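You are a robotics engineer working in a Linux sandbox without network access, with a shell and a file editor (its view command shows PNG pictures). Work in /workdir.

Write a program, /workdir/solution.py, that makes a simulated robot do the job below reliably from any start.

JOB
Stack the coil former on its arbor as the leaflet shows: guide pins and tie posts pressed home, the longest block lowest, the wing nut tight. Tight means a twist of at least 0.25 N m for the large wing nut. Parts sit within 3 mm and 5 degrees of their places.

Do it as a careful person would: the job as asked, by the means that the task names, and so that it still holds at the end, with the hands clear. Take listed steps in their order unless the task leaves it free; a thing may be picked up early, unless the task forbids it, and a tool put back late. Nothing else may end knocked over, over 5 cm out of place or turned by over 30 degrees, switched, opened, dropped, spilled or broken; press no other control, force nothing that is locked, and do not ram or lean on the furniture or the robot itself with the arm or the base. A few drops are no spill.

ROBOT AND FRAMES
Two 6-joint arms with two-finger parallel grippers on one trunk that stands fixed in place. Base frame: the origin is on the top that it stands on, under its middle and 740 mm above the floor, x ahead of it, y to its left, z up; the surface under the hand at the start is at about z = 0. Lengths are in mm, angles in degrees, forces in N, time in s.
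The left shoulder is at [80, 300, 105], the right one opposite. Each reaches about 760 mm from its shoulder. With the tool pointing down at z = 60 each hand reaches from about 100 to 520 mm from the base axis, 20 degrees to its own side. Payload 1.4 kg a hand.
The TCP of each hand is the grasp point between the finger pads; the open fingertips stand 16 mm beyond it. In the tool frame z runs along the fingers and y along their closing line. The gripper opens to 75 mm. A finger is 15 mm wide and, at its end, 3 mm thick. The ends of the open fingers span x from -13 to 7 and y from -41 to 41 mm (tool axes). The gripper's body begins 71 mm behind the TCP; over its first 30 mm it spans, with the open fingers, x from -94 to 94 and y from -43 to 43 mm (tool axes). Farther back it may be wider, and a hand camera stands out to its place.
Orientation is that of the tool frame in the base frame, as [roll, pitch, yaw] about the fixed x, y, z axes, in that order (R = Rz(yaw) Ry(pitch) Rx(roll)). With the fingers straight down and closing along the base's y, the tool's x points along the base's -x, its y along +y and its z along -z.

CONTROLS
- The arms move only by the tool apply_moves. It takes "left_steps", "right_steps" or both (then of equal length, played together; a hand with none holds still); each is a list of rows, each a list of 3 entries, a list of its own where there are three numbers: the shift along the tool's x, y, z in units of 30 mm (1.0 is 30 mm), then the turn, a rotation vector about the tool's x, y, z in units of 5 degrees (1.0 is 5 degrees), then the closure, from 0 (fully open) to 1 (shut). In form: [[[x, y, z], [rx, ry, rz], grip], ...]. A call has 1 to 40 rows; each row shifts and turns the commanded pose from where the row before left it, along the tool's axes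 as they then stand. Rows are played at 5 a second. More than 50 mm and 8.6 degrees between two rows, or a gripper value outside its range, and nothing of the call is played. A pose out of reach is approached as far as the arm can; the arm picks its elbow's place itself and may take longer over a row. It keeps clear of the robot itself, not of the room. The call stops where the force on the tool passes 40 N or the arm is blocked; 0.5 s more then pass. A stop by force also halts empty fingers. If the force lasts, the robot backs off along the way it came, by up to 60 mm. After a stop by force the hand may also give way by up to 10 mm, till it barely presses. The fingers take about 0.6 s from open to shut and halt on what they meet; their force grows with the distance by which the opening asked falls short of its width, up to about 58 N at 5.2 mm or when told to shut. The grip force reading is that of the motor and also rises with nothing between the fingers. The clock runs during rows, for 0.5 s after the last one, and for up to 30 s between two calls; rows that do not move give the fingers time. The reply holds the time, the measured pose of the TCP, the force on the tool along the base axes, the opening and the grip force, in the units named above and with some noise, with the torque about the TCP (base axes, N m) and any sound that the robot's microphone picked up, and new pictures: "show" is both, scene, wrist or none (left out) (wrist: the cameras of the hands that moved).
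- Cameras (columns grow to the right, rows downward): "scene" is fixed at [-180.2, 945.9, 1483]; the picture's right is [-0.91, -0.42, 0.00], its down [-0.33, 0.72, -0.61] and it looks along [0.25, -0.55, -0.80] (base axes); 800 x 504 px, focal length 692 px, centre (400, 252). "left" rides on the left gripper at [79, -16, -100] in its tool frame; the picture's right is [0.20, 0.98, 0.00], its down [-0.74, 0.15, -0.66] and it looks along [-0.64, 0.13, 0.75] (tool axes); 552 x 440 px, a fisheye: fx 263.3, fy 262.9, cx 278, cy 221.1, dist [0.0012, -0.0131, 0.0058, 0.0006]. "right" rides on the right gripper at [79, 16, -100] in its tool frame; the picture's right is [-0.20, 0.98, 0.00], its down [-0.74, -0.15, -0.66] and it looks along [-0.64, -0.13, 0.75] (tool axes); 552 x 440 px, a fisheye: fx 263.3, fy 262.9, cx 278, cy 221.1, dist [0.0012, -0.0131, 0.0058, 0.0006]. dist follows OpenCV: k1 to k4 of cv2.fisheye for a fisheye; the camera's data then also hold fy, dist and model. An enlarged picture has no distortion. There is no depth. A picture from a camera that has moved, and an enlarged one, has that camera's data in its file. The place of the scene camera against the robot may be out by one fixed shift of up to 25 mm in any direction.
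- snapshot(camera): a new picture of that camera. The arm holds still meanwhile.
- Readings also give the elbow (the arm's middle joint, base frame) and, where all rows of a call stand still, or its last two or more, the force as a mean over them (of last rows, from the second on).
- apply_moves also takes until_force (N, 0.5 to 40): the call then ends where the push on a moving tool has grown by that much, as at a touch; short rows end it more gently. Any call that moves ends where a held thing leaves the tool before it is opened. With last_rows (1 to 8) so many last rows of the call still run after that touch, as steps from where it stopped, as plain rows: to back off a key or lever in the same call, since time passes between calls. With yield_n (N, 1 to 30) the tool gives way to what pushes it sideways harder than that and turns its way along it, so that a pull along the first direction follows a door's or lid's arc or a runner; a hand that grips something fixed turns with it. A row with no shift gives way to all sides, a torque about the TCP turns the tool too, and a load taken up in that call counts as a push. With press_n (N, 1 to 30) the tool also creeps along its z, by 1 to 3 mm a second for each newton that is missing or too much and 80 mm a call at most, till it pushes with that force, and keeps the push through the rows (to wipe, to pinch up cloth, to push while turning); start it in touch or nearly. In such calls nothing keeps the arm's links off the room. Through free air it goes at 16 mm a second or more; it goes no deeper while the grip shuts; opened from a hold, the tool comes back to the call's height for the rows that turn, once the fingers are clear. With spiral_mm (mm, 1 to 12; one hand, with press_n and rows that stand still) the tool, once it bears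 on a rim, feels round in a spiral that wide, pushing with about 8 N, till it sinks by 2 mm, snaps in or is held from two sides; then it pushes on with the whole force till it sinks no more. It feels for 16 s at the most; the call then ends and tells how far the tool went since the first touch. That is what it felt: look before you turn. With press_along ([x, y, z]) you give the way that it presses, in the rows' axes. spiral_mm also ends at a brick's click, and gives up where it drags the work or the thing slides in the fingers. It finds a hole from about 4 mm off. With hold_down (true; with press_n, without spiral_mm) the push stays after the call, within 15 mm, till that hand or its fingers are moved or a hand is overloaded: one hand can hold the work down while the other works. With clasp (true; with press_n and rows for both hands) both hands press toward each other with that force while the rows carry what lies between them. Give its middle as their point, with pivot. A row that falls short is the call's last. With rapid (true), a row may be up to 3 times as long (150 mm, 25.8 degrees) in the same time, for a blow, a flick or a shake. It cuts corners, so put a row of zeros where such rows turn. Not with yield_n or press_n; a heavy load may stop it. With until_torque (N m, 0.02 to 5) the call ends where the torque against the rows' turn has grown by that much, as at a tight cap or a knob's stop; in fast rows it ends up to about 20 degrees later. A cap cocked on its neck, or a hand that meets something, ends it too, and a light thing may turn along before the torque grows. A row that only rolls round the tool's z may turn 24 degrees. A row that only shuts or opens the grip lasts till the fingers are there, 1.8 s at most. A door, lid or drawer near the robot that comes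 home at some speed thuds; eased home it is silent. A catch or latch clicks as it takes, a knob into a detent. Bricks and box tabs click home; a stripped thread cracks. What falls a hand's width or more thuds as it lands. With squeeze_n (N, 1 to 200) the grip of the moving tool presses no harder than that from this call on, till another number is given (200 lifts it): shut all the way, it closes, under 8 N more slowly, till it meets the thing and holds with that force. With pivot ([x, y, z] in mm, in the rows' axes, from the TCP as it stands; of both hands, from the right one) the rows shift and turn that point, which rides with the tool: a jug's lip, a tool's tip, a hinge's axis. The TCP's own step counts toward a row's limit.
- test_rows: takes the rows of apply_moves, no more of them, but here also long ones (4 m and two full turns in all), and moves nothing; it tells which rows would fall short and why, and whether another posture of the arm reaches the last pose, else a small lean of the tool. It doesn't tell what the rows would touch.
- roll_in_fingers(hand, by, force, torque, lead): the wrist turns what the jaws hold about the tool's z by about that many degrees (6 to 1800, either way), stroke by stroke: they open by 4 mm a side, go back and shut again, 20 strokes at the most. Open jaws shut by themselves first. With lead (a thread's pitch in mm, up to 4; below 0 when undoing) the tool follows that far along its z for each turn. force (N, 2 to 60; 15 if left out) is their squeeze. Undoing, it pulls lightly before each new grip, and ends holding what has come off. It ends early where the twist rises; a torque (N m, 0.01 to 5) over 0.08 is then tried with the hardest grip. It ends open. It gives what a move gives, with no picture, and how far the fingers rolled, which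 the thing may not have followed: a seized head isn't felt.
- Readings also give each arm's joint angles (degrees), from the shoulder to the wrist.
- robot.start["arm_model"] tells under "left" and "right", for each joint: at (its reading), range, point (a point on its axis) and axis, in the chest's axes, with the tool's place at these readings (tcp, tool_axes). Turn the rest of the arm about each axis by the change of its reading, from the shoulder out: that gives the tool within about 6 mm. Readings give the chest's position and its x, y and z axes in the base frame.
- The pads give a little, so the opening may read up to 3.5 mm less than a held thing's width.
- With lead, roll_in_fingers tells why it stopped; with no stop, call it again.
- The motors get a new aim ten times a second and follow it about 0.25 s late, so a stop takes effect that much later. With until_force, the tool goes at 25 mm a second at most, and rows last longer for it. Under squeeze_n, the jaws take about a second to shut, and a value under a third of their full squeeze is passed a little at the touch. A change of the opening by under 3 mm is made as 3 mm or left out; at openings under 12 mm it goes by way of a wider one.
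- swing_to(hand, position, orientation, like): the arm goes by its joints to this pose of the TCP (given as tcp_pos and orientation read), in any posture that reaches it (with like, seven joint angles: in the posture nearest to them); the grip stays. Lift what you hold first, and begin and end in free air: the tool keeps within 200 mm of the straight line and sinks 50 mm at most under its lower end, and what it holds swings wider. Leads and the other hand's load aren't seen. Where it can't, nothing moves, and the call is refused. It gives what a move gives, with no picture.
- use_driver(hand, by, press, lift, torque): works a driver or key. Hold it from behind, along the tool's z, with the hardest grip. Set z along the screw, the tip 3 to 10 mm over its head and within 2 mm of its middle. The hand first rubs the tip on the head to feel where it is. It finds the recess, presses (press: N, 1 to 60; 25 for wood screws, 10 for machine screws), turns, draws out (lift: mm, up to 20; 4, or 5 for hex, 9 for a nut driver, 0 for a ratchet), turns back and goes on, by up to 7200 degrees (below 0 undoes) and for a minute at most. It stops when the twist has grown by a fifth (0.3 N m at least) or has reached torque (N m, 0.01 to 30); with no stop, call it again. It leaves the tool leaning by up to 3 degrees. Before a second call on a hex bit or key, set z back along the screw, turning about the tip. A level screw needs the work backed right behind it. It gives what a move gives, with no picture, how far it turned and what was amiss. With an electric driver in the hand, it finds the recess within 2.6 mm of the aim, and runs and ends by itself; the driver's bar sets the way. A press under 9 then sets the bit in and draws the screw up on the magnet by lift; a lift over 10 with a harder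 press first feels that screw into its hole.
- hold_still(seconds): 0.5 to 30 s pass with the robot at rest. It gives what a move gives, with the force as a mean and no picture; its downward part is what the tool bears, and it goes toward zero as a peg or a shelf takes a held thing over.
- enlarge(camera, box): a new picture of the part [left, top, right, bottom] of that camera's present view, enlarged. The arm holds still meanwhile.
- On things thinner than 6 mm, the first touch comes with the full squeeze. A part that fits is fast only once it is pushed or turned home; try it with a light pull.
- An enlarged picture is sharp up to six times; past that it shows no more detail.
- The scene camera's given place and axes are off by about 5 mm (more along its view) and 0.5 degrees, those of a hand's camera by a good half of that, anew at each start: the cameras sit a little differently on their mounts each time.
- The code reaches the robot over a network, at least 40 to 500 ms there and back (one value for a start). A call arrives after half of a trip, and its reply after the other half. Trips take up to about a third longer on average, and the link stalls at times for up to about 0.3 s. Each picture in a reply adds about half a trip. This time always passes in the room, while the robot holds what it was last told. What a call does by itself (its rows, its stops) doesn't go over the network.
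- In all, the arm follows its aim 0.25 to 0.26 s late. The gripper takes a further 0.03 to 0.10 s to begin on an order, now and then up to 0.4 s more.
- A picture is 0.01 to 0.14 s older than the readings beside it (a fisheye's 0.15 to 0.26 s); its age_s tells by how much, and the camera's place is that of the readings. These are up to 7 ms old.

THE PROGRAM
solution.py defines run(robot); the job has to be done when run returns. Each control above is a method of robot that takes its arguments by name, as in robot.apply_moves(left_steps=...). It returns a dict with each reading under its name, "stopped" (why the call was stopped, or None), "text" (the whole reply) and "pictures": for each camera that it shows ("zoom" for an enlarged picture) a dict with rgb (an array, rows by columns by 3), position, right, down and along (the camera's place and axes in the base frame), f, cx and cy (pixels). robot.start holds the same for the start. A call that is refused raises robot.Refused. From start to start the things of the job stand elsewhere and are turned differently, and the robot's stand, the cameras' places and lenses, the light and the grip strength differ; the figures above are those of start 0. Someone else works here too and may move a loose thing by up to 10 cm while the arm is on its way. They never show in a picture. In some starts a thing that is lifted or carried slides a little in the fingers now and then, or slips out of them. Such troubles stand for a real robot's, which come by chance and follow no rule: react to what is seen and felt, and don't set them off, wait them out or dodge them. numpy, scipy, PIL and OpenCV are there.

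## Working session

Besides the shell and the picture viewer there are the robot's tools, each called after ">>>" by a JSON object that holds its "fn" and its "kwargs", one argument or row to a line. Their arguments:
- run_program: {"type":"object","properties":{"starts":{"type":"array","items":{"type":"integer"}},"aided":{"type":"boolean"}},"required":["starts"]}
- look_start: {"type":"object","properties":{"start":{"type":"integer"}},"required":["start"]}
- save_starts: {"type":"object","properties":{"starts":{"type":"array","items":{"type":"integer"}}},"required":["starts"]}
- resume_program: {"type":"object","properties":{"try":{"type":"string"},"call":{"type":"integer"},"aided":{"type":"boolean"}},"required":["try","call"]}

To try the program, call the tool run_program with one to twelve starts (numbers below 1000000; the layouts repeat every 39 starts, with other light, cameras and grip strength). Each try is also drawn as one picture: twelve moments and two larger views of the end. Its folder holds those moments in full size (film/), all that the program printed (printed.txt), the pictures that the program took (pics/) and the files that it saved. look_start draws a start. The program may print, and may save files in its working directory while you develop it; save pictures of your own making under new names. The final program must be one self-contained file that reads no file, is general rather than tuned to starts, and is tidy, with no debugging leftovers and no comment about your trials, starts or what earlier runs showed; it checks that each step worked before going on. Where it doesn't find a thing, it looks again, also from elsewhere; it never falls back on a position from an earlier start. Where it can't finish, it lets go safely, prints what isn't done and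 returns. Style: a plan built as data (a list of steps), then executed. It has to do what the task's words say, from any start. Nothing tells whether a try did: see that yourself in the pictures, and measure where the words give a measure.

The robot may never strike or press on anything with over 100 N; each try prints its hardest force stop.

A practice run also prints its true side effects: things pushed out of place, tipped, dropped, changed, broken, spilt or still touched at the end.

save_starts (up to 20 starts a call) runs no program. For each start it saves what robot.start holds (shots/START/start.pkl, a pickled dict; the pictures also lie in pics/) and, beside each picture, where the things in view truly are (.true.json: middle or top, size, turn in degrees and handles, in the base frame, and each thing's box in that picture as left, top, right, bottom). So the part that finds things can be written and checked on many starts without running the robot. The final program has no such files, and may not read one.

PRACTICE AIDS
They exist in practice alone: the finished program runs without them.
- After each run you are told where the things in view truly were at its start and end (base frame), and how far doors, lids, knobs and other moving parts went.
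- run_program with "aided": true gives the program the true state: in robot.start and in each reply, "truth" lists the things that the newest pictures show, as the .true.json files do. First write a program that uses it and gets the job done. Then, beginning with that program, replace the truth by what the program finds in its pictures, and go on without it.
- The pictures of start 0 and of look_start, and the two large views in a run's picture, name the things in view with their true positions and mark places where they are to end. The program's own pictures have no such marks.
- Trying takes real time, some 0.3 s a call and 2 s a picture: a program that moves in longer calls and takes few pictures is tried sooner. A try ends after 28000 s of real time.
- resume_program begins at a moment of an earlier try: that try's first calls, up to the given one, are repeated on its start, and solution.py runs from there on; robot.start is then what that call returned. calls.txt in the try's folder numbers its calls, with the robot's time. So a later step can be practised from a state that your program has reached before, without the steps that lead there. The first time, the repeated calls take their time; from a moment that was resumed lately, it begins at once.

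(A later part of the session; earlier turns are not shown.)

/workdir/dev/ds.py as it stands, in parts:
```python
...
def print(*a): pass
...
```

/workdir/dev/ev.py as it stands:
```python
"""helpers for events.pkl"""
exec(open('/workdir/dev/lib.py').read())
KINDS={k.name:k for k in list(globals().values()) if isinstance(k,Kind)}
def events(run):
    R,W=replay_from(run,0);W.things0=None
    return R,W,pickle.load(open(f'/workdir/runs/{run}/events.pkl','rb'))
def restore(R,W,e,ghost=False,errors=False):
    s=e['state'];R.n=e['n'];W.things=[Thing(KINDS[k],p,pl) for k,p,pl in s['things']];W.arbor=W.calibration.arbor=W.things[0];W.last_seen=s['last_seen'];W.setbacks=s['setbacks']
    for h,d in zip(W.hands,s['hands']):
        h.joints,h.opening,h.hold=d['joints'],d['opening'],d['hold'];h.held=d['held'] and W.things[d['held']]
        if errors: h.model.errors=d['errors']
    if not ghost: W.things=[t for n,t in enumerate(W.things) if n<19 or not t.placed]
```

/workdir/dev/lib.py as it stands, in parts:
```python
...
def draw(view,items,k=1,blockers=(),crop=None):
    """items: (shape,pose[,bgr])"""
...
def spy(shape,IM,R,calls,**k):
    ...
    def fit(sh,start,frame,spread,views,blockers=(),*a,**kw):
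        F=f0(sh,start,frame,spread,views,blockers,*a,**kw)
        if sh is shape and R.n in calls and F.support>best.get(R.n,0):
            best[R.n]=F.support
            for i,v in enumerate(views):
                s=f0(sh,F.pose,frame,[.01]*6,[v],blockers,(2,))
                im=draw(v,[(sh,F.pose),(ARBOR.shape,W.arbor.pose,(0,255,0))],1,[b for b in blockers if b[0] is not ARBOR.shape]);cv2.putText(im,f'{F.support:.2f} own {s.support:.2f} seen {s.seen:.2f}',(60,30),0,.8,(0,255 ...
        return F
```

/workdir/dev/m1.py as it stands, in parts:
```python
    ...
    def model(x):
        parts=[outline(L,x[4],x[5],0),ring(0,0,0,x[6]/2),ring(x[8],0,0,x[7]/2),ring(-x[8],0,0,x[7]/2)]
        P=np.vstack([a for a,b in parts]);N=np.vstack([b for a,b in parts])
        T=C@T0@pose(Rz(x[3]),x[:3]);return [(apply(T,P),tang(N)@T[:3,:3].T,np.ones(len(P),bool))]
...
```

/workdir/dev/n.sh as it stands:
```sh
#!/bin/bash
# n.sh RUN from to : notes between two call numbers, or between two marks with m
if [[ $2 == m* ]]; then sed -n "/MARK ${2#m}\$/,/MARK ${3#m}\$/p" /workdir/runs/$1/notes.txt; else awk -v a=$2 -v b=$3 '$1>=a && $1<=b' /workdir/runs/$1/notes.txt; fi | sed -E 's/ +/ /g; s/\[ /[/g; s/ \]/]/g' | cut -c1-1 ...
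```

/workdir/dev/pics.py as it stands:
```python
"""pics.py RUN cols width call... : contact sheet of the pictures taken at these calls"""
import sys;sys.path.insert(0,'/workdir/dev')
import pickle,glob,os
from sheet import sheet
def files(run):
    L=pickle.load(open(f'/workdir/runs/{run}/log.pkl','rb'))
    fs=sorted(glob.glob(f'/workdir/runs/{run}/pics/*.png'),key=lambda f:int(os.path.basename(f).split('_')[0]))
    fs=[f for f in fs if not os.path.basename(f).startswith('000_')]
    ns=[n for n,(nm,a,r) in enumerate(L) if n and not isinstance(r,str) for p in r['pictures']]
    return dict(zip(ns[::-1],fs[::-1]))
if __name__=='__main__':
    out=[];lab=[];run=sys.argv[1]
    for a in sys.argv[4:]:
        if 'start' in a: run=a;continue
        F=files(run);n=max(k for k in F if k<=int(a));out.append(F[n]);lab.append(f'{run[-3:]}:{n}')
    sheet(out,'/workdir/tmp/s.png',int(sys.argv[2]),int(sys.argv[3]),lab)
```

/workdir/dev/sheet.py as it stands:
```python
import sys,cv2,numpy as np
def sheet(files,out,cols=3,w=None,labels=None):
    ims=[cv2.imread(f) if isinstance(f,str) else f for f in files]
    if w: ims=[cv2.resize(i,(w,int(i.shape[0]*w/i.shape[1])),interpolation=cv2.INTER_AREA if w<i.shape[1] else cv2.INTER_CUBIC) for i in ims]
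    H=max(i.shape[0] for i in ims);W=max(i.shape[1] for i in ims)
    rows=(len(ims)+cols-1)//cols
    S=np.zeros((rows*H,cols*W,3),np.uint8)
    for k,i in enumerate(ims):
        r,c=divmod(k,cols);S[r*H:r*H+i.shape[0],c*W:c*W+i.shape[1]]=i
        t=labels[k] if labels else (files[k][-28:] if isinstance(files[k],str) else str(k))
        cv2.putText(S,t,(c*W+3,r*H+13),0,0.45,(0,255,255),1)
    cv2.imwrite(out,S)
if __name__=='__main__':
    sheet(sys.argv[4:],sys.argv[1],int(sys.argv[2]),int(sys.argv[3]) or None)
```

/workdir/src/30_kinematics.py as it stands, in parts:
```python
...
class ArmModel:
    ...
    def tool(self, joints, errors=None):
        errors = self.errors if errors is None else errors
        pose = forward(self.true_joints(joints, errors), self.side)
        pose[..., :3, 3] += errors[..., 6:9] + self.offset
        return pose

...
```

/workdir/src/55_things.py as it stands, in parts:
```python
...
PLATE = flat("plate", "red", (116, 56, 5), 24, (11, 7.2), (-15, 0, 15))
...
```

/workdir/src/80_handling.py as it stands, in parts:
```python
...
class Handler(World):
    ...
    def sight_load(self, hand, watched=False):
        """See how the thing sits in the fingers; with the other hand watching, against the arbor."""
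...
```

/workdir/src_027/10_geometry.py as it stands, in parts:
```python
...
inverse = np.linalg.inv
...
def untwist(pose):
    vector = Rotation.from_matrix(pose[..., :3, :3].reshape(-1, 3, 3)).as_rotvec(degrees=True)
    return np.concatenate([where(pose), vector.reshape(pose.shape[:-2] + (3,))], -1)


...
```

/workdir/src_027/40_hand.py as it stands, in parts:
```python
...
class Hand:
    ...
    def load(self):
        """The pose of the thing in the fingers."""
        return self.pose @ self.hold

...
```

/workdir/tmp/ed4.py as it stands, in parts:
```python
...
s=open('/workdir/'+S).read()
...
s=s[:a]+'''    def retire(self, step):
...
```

```bash
cd /workdir && dev/n.sh 027_start233 m1 m13 | cut -c1-110 | head -90
```

```text
86 188s MARK 1
86 188s choose guide pin left 10 lean 50 [11. 6. 93.] at [508. 65. 57.]
89 197s again 0.74 [-3.2 -4.8 -1. 2.3 -3.6 -0.]
89 197s Setback: the guide pin lies otherwise than it did.
89 197s choose guide pin left 12 lean 50 [11. 6. 93.] at [516. 71. 57.]
91 201s again 0.73 [1.3 0. 3.8 1.3 -1.9 -0.]
96 210s load 0.84 [1.2 0.9 -0.4 -0.1 -2.8 -0.5] w 4.9
96 210s placing 12 low -10.0
100 220s load 0.91 [5. -1.3 -6.5 0.5 -1.8 0.3] w 4.9 at [3. 4.1 26.7 -0.9 1.6 -0.6] F 0.97
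101 225s dip 0 5 [0.6 -1.2 -2.4 -0.5 0. 0.1] F 3.5
103 225s load 0.88 [-0.2 -1.2 0.1 0.1 0.1 0.1] w 4.9 at [-0.1 -0.1 -2.3 -0.4 -0. -0.1] F 3.5
105 228s HEARD snap
107 234s MARK c
107 234s move out tie post left -6 at [316. 144. 6.] w 13 23.0 tilt 30 roll 0 skew 0
110 273s again 0.57 [0.2 6.4 -3.3 0.6 -0. -0.]
118 293s again 0.72 [0.1 -3.8 -0.5 -0.5 -0.3 0.]
118 293s put down at [300. 200. 6.]
118 293s MARK 2
118 293s choose plate left 9 lean 40 [-6. 0. 15.] at [307. 463. 15.]
120 301s again 0.82 [-1. 3.7 1.7 0.6 -0.2 -0.4]
125 309s load 0.78 [-1.4 0.3 -1. -0.5 0.1 0.] w 54.9
125 309s placing 3 low 18
129 319s load 0.54 [1.4 0.2 -0.6 0. 0.2 -1.2] w 54.9 at [-2. 2.2 145.3 -0. 0.1 0.7] F -1.15
130 323s dip 120.0 11 [-0.4 -1.2 119.5 1.7 -1.1 0.2] F 5.4
131 325s dip 120.0 -2.5 [-1.4 -0.3 125.2 0.8 -0.2 -0.1] F 1.2
133 325s load 0.52 [0.7 -0.2 -0.1 -0.3 0.2 -0.5] w 54.9 at [-2. -0.4 124.8 0.7 -0.1 0.5] F 1.2
134 330s dip 120.0 11 [-0.2 -2.1 119.4 1.3 -0.7 0.2] F 5.1
135 333s dip 120.0 11 [-1.1 0.4 108.4 0.1 0. 0.2] F 0.1
136 335s dip 98.0 11 [-0.1 1.2 89.1 0.5 -0.3 -0.1] F 0.6
143 345s seated 0.9 [-0.4 -0.1 -0.3 -0.4 0.1 -1.]
143 345s MARK 3
143 345s choose red block left -6 lean 40 [28. -0. 19.] at [503. -161. 4.]
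146 355s again 0.97 [-5.9 -8.4 6.1 -0.2 1.6 -0.8]
146 355s Setback: the red block lies otherwise than it did.
146 355s choose red block left -5 lean 40 [28. -0. 19.] at [513. -159. 10.]
148 359s again 0.98 [0.1 -0.4 1.4 0.1 0.1 0.2]
153 368s load 0.95 [0.9 0.5 2.2 0.5 0.1 0.1] w 43.0
153 368s placing 4 low 8
157 380s load 0.63 [0.5 0.4 0.7 -0.4 0.1 -1.3] w 43.0 at [2.4 0.8 135.3 0.9 -0.4 1.4] F 0.53
158 383s dip 120.0 11 [-1.4 0.9 119.5 -1.7 1.2 0.1] F 4.1
159 385s dip 120.0 -2.5 [0.3 -1. 122.3 -0.4 0.1 0.4] F 1.3
161 385s load 0.54 [0.8 -0.7 -0.3 -1.7 -0.1 -1.6] w 43.0 at [1.1 -1.5 122.1 -0.7 0.2 2.7] F 1.3
162 390s dip 120.0 11 [0.1 0.9 119.2 -1.5 0.8 0.3] F 5.4
163 393s dip 120.0 11 [0.3 -2.4 107.5 -0.3 -0.1 0.] F 0.5
164 395s dip 98.0 11 [-0. -1.8 87. -0.5 0.2 0.1] F -0.1
171 406s seated 0.94 [0.3 0.1 5.2 0.3 0.1 -2.3]
171 406s MARK 4
171 406s choose plate left 13 lean 40 [6. -0. 15.] at [313. 550. 16.]
174 417s again 0.84 [3.8 -6.1 1.1 -0.7 0.3 -0.4]
179 426s load 0.8 [-2.4 0.5 -0.2 -0. 0.3 -0.] w 54.9
179 426s placing 9 low 17
183 436s load 0.55 [1.4 0.1 -0.7 -0. 0.3 -1.2] w 54.9 at [0.8 -0.1 144.9 0.2 0.2 0.9] F -1.39
184 441s dip 120.0 11 [-1.4 1.2 119.8 -1.7 0.8 -0.] F 4.0
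185 443s dip 120.0 -2.5 [0. 0.7 124. -0.8 0.2 0.] F 1.6
187 443s load 0.74 [1.1 0.7 -0.1 0.5 0. 1.2] w 54.9 at [0.9 0.1 123.4 -1.2 0.2 -1.2] F 1.6
188 446s dip 120.0 11 [-1.2 1.4 119.5 -1.6 1. -0.1] F 4.7
189 449s dip 120.0 11 [-1.7 -0. 119. -2. 0.9 0.] F 5.1
190 451s dip 120.0 -2.5 [0.9 -0.4 125.1 -0.9 0.2 0.1] F 0.2
192 451s load 0.51 [-0.8 -0.5 -0.3 -0.9 0.1 -1.3] w 54.9 at [0.6 -0. 125.8 -0.8 0.1 1.7] F 0.2
193 456s dip 120.0 11 [-1.5 -0. 119.8 -1.9 1. 0.4] F 4.3
193 456s rub 3
196 469s dip 120.0 11 [-1.2 0.7 119.4 -2. 0.7 0.3] F 5.0
197 470s dip 120.0 -2.5 [-0.2 -0.8 121.9 -0.9 0.2 0.4] F 0.8
199 470s load 0.61 [0.7 0.4 -0.3 0.5 0.4 1.] w 54.9 at [0.7 -1.2 121.6 -1.1 -0.2 -0.6] F 0.8
200 474s dip 120.0 11 [-1.7 -0.4 119.6 -1.9 1.1 0.5] F 5.7
201 477s dip 120.0 11 [-1.9 1. 119.4 -1.6 0.9 0.2] F 4.1
202 479s dip 120.0 -2.5 [-1.2 -0.2 125.1 -0.9 0.4 -0.1] F 0.2
204 479s load 0.65 [-0.4 0.2 0.3 0.1 -0.1 -0.2] w 54.9 at [-1.7 -0.4 125.2 -0.7 0.4 -0.] F 0.2
205 483s dip 120.0 11 [-2.5 0.2 119.8 -1.9 0.9 0.2] F 5.2
205 483s rub 3
208 495s dip 120.0 11 [-0.1 -0.6 119.4 -1.9 1. 0.3] F 3.7
209 497s dip 120.0 -2.5 [-0. -0.9 125.5 -1.4 0.2 0.2] F 0.4
211 497s load 0.62 [0.5 0.1 -0.1 0. 0.2 0.] w 54.9 at [0.5 -1. 125.2 -1.4 -0. 0.2] F 0.4
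212 501s dip 120.0 11 [-0.8 0.9 119.2 -1.8 0.9 0.3] F 4.8
212 501s Setback: the plate does not go on.
215 504s load 0.78 [-3. -1.1 1.2 -0.4 -0.3 0.6] w 54.9
215 504s placing 9 low 17
220 514s load 0.8 [1.4 -0.2 -0.3 0.1 0.4 -0.1] w 54.9 at [-0.5 0.5 144.6 -0.1 -0.2 -0.2] F -1.35
221 518s dip 120.0 11 [-0.9 -1.3 108.2 -0.3 -0.1 0.1] F 0.8
222 520s dip 98.0 11 [-0.9 -1.9 97.4 -2.1 1.1 0.2] F 5.4
223 522s dip 98.0 -2.5 [-0.7 -0.4 104.5 -1.2 0.2 -0.1] F 0.2
225 522s load 0.73 [0.4 -0.3 -0.8 0.3 0.3 0.6] w 54.9 at [0.2 -0.1 104.8 -1.4 -0. -0.8] F 0.2
226 525s dip 98.0 11 [-1. -0.5 97.5 -1.8 0.3 0.2] F 4.8
227 527s dip 98.0 11 [-0.7 -1. 97.4 -1.9 0.5 0.1] F 4.5
228 529s dip 98.0 -2.5 [0.5 -0.9 103.3 -1.2 0.1 -0.] F 1.2
230 529s load 0.73 [-0.4 -0.2 -0.3 -0.1 0.6 -0.4] w 54.9 at [0.5 -0.7 103.7 -1. -0.5 0.3] F 1.2
231 532s dip 98.0 11 [0.2 -1.6 98.1 -1.9 1. 0.5] F 5.2
231 532s rub 3
234 544s dip 98.0 11 [-1.3 -0.9 97.9 -1.9 0.5 -0.1] F 5.4
235 546s dip 98.0 -2.5 [-0.1 -0.6 103.1 -0.5 0.2 0.4] F 0.2
```

```bash
cd /workdir && export OMP_NUM_THREADS=1 && cat > tmp/a.py <<'E'
exec(open('/workdir/dev/ev.py').read())
R,W,EV=events('027_start233')
for e in EV:
    if e['what']=='pass' and 120<e['n']<330: print('PASS',e['n'],e['rim'],untwist(inverse(seat)@h.model.tool(e['joints'])@h.hold).round(1))
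    if e['what']=='sight_load' and e['watched'] and 120<e['n']<330:
        restore(R,W,e,errors=True);h=W.hands[e['hand']];seat=e['seat']
        for g in W.hands: g.model.offset=np.zeros(3)
        J=[];j0=join
        def join(*a):
            F=j0(*a);J.append(round(F.support,2));return F
        try: W.sight_load(h,True)
        except Setback as s: print(s)
        join=j0
        print(e['n'],J,untwist(inverse(seat)@h.load).round(1),'off',[g.model.offset.round(1) for g in W.hands])
E
python3 tmp/a.py
```

```text
127 [np.float64(0.76)] [ -1.4   2.  146.1   0.3   0.3  -0.5] off [array([-0.1,  0.8,  0.2]), array([-1.5, -1.1, -1.6])]
131 [np.float64(0.71)] [ -2.4  -0.2 124.4   1.2  -0.4  -0.9] off [array([-0.5,  3.3, -1.6]), array([-1. , -1. , -1.9])]
PASS 135 120.0 [ -1.6   0.7 108.    0.6  -0.3  -1.2]
PASS 136 98.0 [-0.5  1.4 88.7  1.  -0.6 -1.5]
155 [np.float64(0.95)] [  2.5   1.3 136.4   0.6  -0.8   0.2] off [array([0.4, 0.2, 0.5]), array([-2.7, -1.5, -2.8])]
159 [np.float64(0.94)] [  1.5  -0.  123.   -0.5  -0.4  -0.7] off [array([-0.3,  2.1,  0.5]), array([-2.5, -1.6, -2.6])]
PASS 163 120.0 [  0.9  -0.7 108.3  -0.2  -0.6  -3.3]
PASS 164 98.0 [ 0.4 -0.1 87.9 -0.4 -0.3 -3.2]
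181 [np.float64(0.76)] [ -0.1   0.4 144.4  -0.3   0.1   0. ] off [array([-0.4,  0.7, -0.9]), array([0., 0., 0.])]
185 [np.float64(0.6), np.float64(0.6)] [ -0.5   0.2 123.1  -1.2  -0.1  -0.3] off [array([-0.3,  2.4, -2. ]), array([-2.8, -4.6,  0.7])]
190 [np.float64(0.71)] [  0.6   0.4 124.6  -1.3   0.2   0.7] off [array([-0.4,  2.2, -1.6]), array([0., 0., 0.])]
197 [np.float64(0.63)] [ -1.    1.9 122.5  -1.9  -0.5   0.2] off [array([-3.4,  1.9, -1.1]), array([-6.1, -4.4,  1.3])]
202 [np.float64(0.71)] [ -3.6   0.3 127.7  -1.5   0.2   0.5] off [array([0., 0., 0.]), array([-7.2, -5.6,  4.2])]
209 [np.float64(0.55), np.float64(0.59)] [ -1.   -0.3 126.1  -2.4   0.1   0.4] off [array([-0.8,  2.6, -0.9]), array([-8.3, -6.3,  4.6])]
218 [np.float64(0.82)] [ -0.4   0.6 144.   -0.5  -0.3  -0.2] off [array([-0.4,  1.3, -1.4]), array([-0.5, -1.7, -2. ])]
PASS 221 120.0 [ -0.9  -1.2 107.7  -0.7  -0.1   0.2]
223 [np.float64(0.8)] [  0.3  -0.  105.   -1.2  -0.3   0. ] off [array([-0.3,  3.1, -0.1]), array([-1.3, -2.1,  1.1])]
228 [np.float64(0.81)] [  0.7  -0.7 103.9  -1.   -0.5   0.8] off [array([-0.5,  2.9,  0. ]), array([-1.3, -2.2,  1.8])]
235 [np.float64(0.79)] [  0.1  -0.2 103.1  -0.5  -0.5   0.8] off [array([-0.9,  3.2, -0.1]), array([-1.3, -2. ,  1.6])]
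240 [np.float64(0.79)] [ -0.2  -0.6 102.2  -0.7  -0.3   0.6] off [array([-1.2,  3.5,  0. ]), array([-1.2, -2. ,  1.5])]
247 [np.float64(0.79)] [  0.6  -0.4 101.4  -0.6  -0.5   0.5] off [array([-1.1,  4.6,  0. ]), array([-1.4, -2.1,  1.6])]
256 [np.float64(0.73)] [  1.   -0.1 144.4  -0.2  -0.   -0.2] off [array([-0.4,  1.8, -1.6]), array([ 2.7,  2.8, -0.9])]
PASS 259 120.0 [  0.2  -1.9 105.7  -0.7  -1.1   1.1]
261 [np.float64(0.78)] [  0.7  -0.5 102.   -0.6  -1.    1.2] off [array([-1. ,  3. , -0.3]), array([-1.1,  0.9,  1.3])]
266 [np.float64(0.75)] [  0.4  -0.8 102.2  -1.   -0.5  -0.8] off [array([-1.4,  3.9,  0.1]), array([-0.7,  1.2,  1.2])]
273 [np.float64(0.78)] [-0.   0.2 98.7 -0.5 -0.9 -1.6] off [array([-1.5,  2.9,  0. ]), array([-1.1,  1.1,  1.4])]
278 [np.float64(0.77)] [ 0.4 -0.4 97.6 -0.5 -1.  -1.3] off [array([-1.8,  3.6, -0.4]), array([-1.3,  1. ,  1.5])]
285 [np.float64(0.79)] [-0.1 -0.5 99.9 -0.2 -0.9 -1.2] off [array([-1.3,  4.1, -0.7]), array([-1.8,  0.8,  1.7])]
294 [np.float64(0.81)] [  1.4  -0.9 143.7  -0.   -0.2  -0.2] off [array([-0.7,  1. , -1.5]), array([-1.3, -1.4, -0.3])]
PASS 297 120.0 [ -0.7  -1.1 108.5  -0.6  -0.2  -1.3]
299 [np.float64(0.81)] [-0.  -0.2 98.5 -0.5 -0.4 -0.9] off [array([-2.3,  2.7, -0.5]), array([-0.3, -1.1, -0.9])]
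304 [np.float64(0.75)] [-0.1 -0.5 97.7  0.1  0.2  0. ] off [array([-1.5,  3.2, -0.4]), array([-0.1, -1. , -1. ])]
311 [np.float64(0.75)] [-0.1 -0.3 99.3  0.1 -0.2 -0. ] off [array([-1.6,  3. , -0. ]), array([-0.4, -1.2, -0.6])]
316 [np.float64(0.74)] [ -0.3   0.1 101.3   0.2  -0.    0.5] off [array([-2. ,  3.3, -0.5]), array([-0.3, -1.1, -0.9])]
PASS 319 98.0 [-0.4 -0.  89.8 -0.1  0.   0. ]
```

```bash
cd /workdir && export OMP_NUM_THREADS=1 && python3 - <<'E'
import pickle
L=pickle.load(open('/workdir/runs/027_start233/log.pkl','rb'))
for n in (181,184,188,193,200,205,212): print(n,L[n][2].get('right_tcp_pos'),L[n][2].get('right_joint angles'))
E
python3 dev/pics.py 027_start233 3 500 183 192 211 182 191 210
```

```text
181 [296.2, 58.3, 283.4] [54.7, 9.6, 0.0, 66.5, 59.6, 92.9, 31.2]
184 [296.2, 58.3, 283.4] [54.7, 9.6, 0.0, 66.5, 59.6, 92.9, 31.2]
188 [296.2, 58.3, 283.4] [54.7, 9.6, 0.0, 66.5, 59.6, 92.9, 31.2]
193 [296.2, 58.3, 283.4] [54.7, 9.6, 0.0, 66.5, 59.6, 92.9, 31.2]
200 [296.2, 58.3, 283.4] [54.7, 9.6, 0.0, 66.5, 59.6, 92.9, 31.2]
205 [296.2, 58.3, 283.4] [54.7, 9.6, 0.0, 66.5, 59.6, 92.9, 31.2]
212 [296.2, 58.3, 283.4] [54.7, 9.6, 0.0, 66.5, 59.6, 92.9, 31.2]
```

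View /workdir/tmp/s.png

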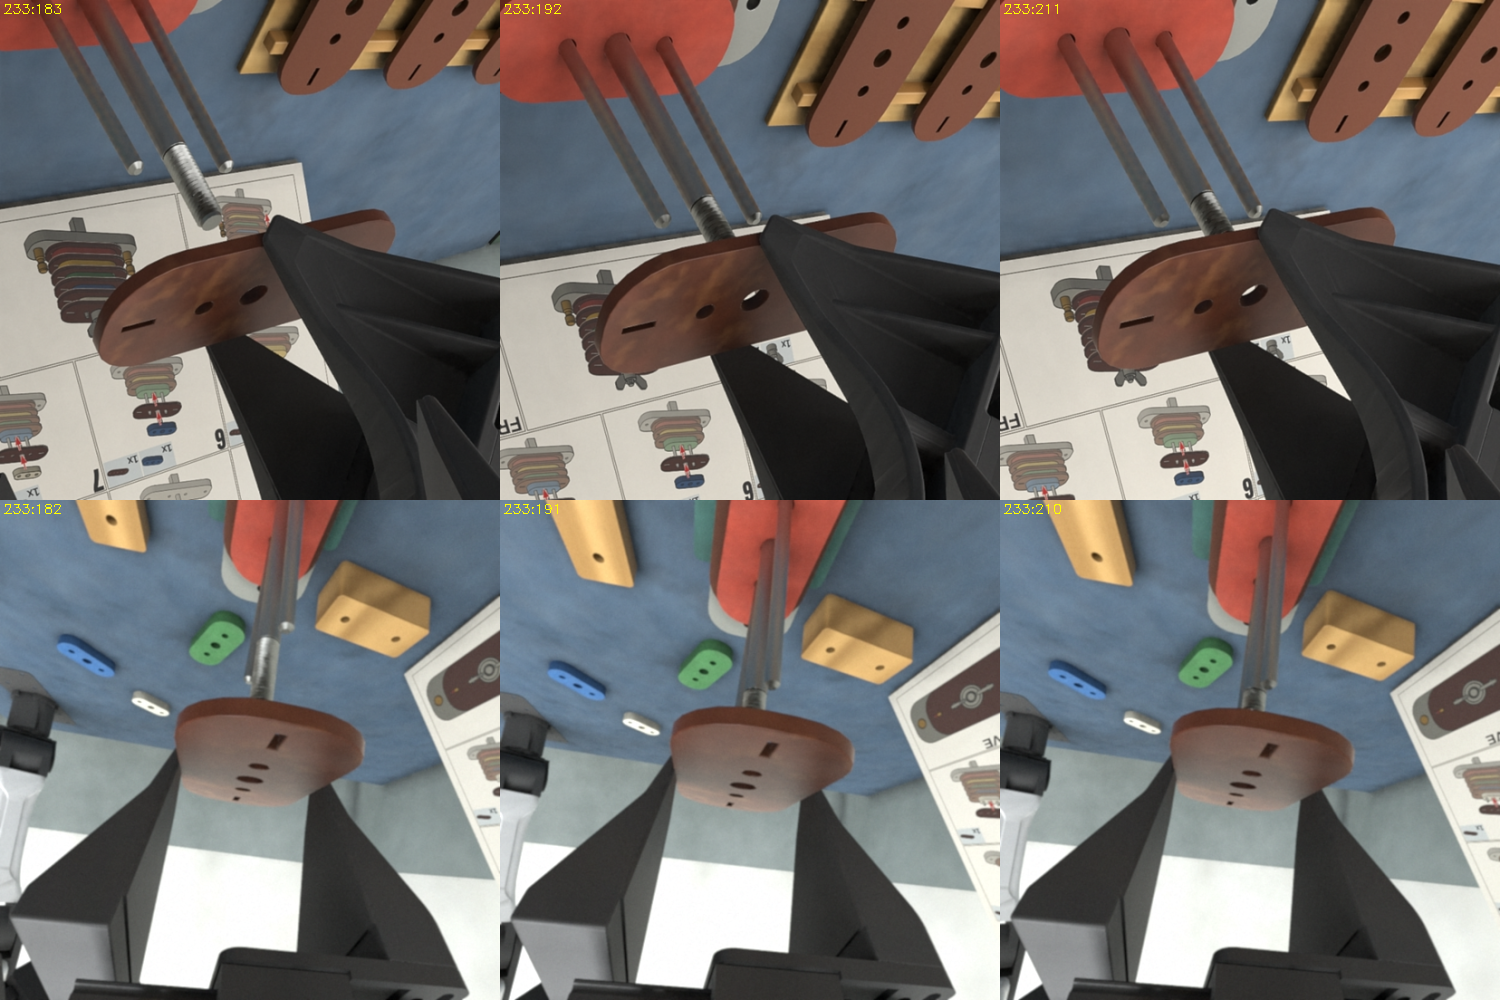

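```bash
cd /workdir && export OMP_NUM_THREADS=1 && cat > tmp/a.py <<'E'
exec(open('/workdir/dev/ev.py').read())
R,W,EV=events('027_start233');IM=[]
f0=fit
for e in EV:
    if e['what']=='sight_load' and e['n'] in(181,190,209):
        restore(R,W,e,errors=True);h=W.hands[e['hand']];seat=e['seat']
        for g in W.hands: g.model.offset=np.zeros(3)
        def fit(sh,start,frame,spread,views,bl,*a,**k):
            F=f0(sh,start,frame,spread,views,bl,*a,**k)
            if sh is not PLATE.shape and views[0].hand is not h:
                im=draw(views[0],[(sh,F.pose),(sh,start,(0,255,0))],1,bl);cv2.putText(im,f'{F.support:.2f}',(60,30),0,.8,(0,255,255),2);IM.append(im)
            return F
        W.sight_load(h,True)
sheet(IM,'/workdir/tmp/s.png',3,560)
E
python3 tmp/a.py
```

```text
(no output)
```

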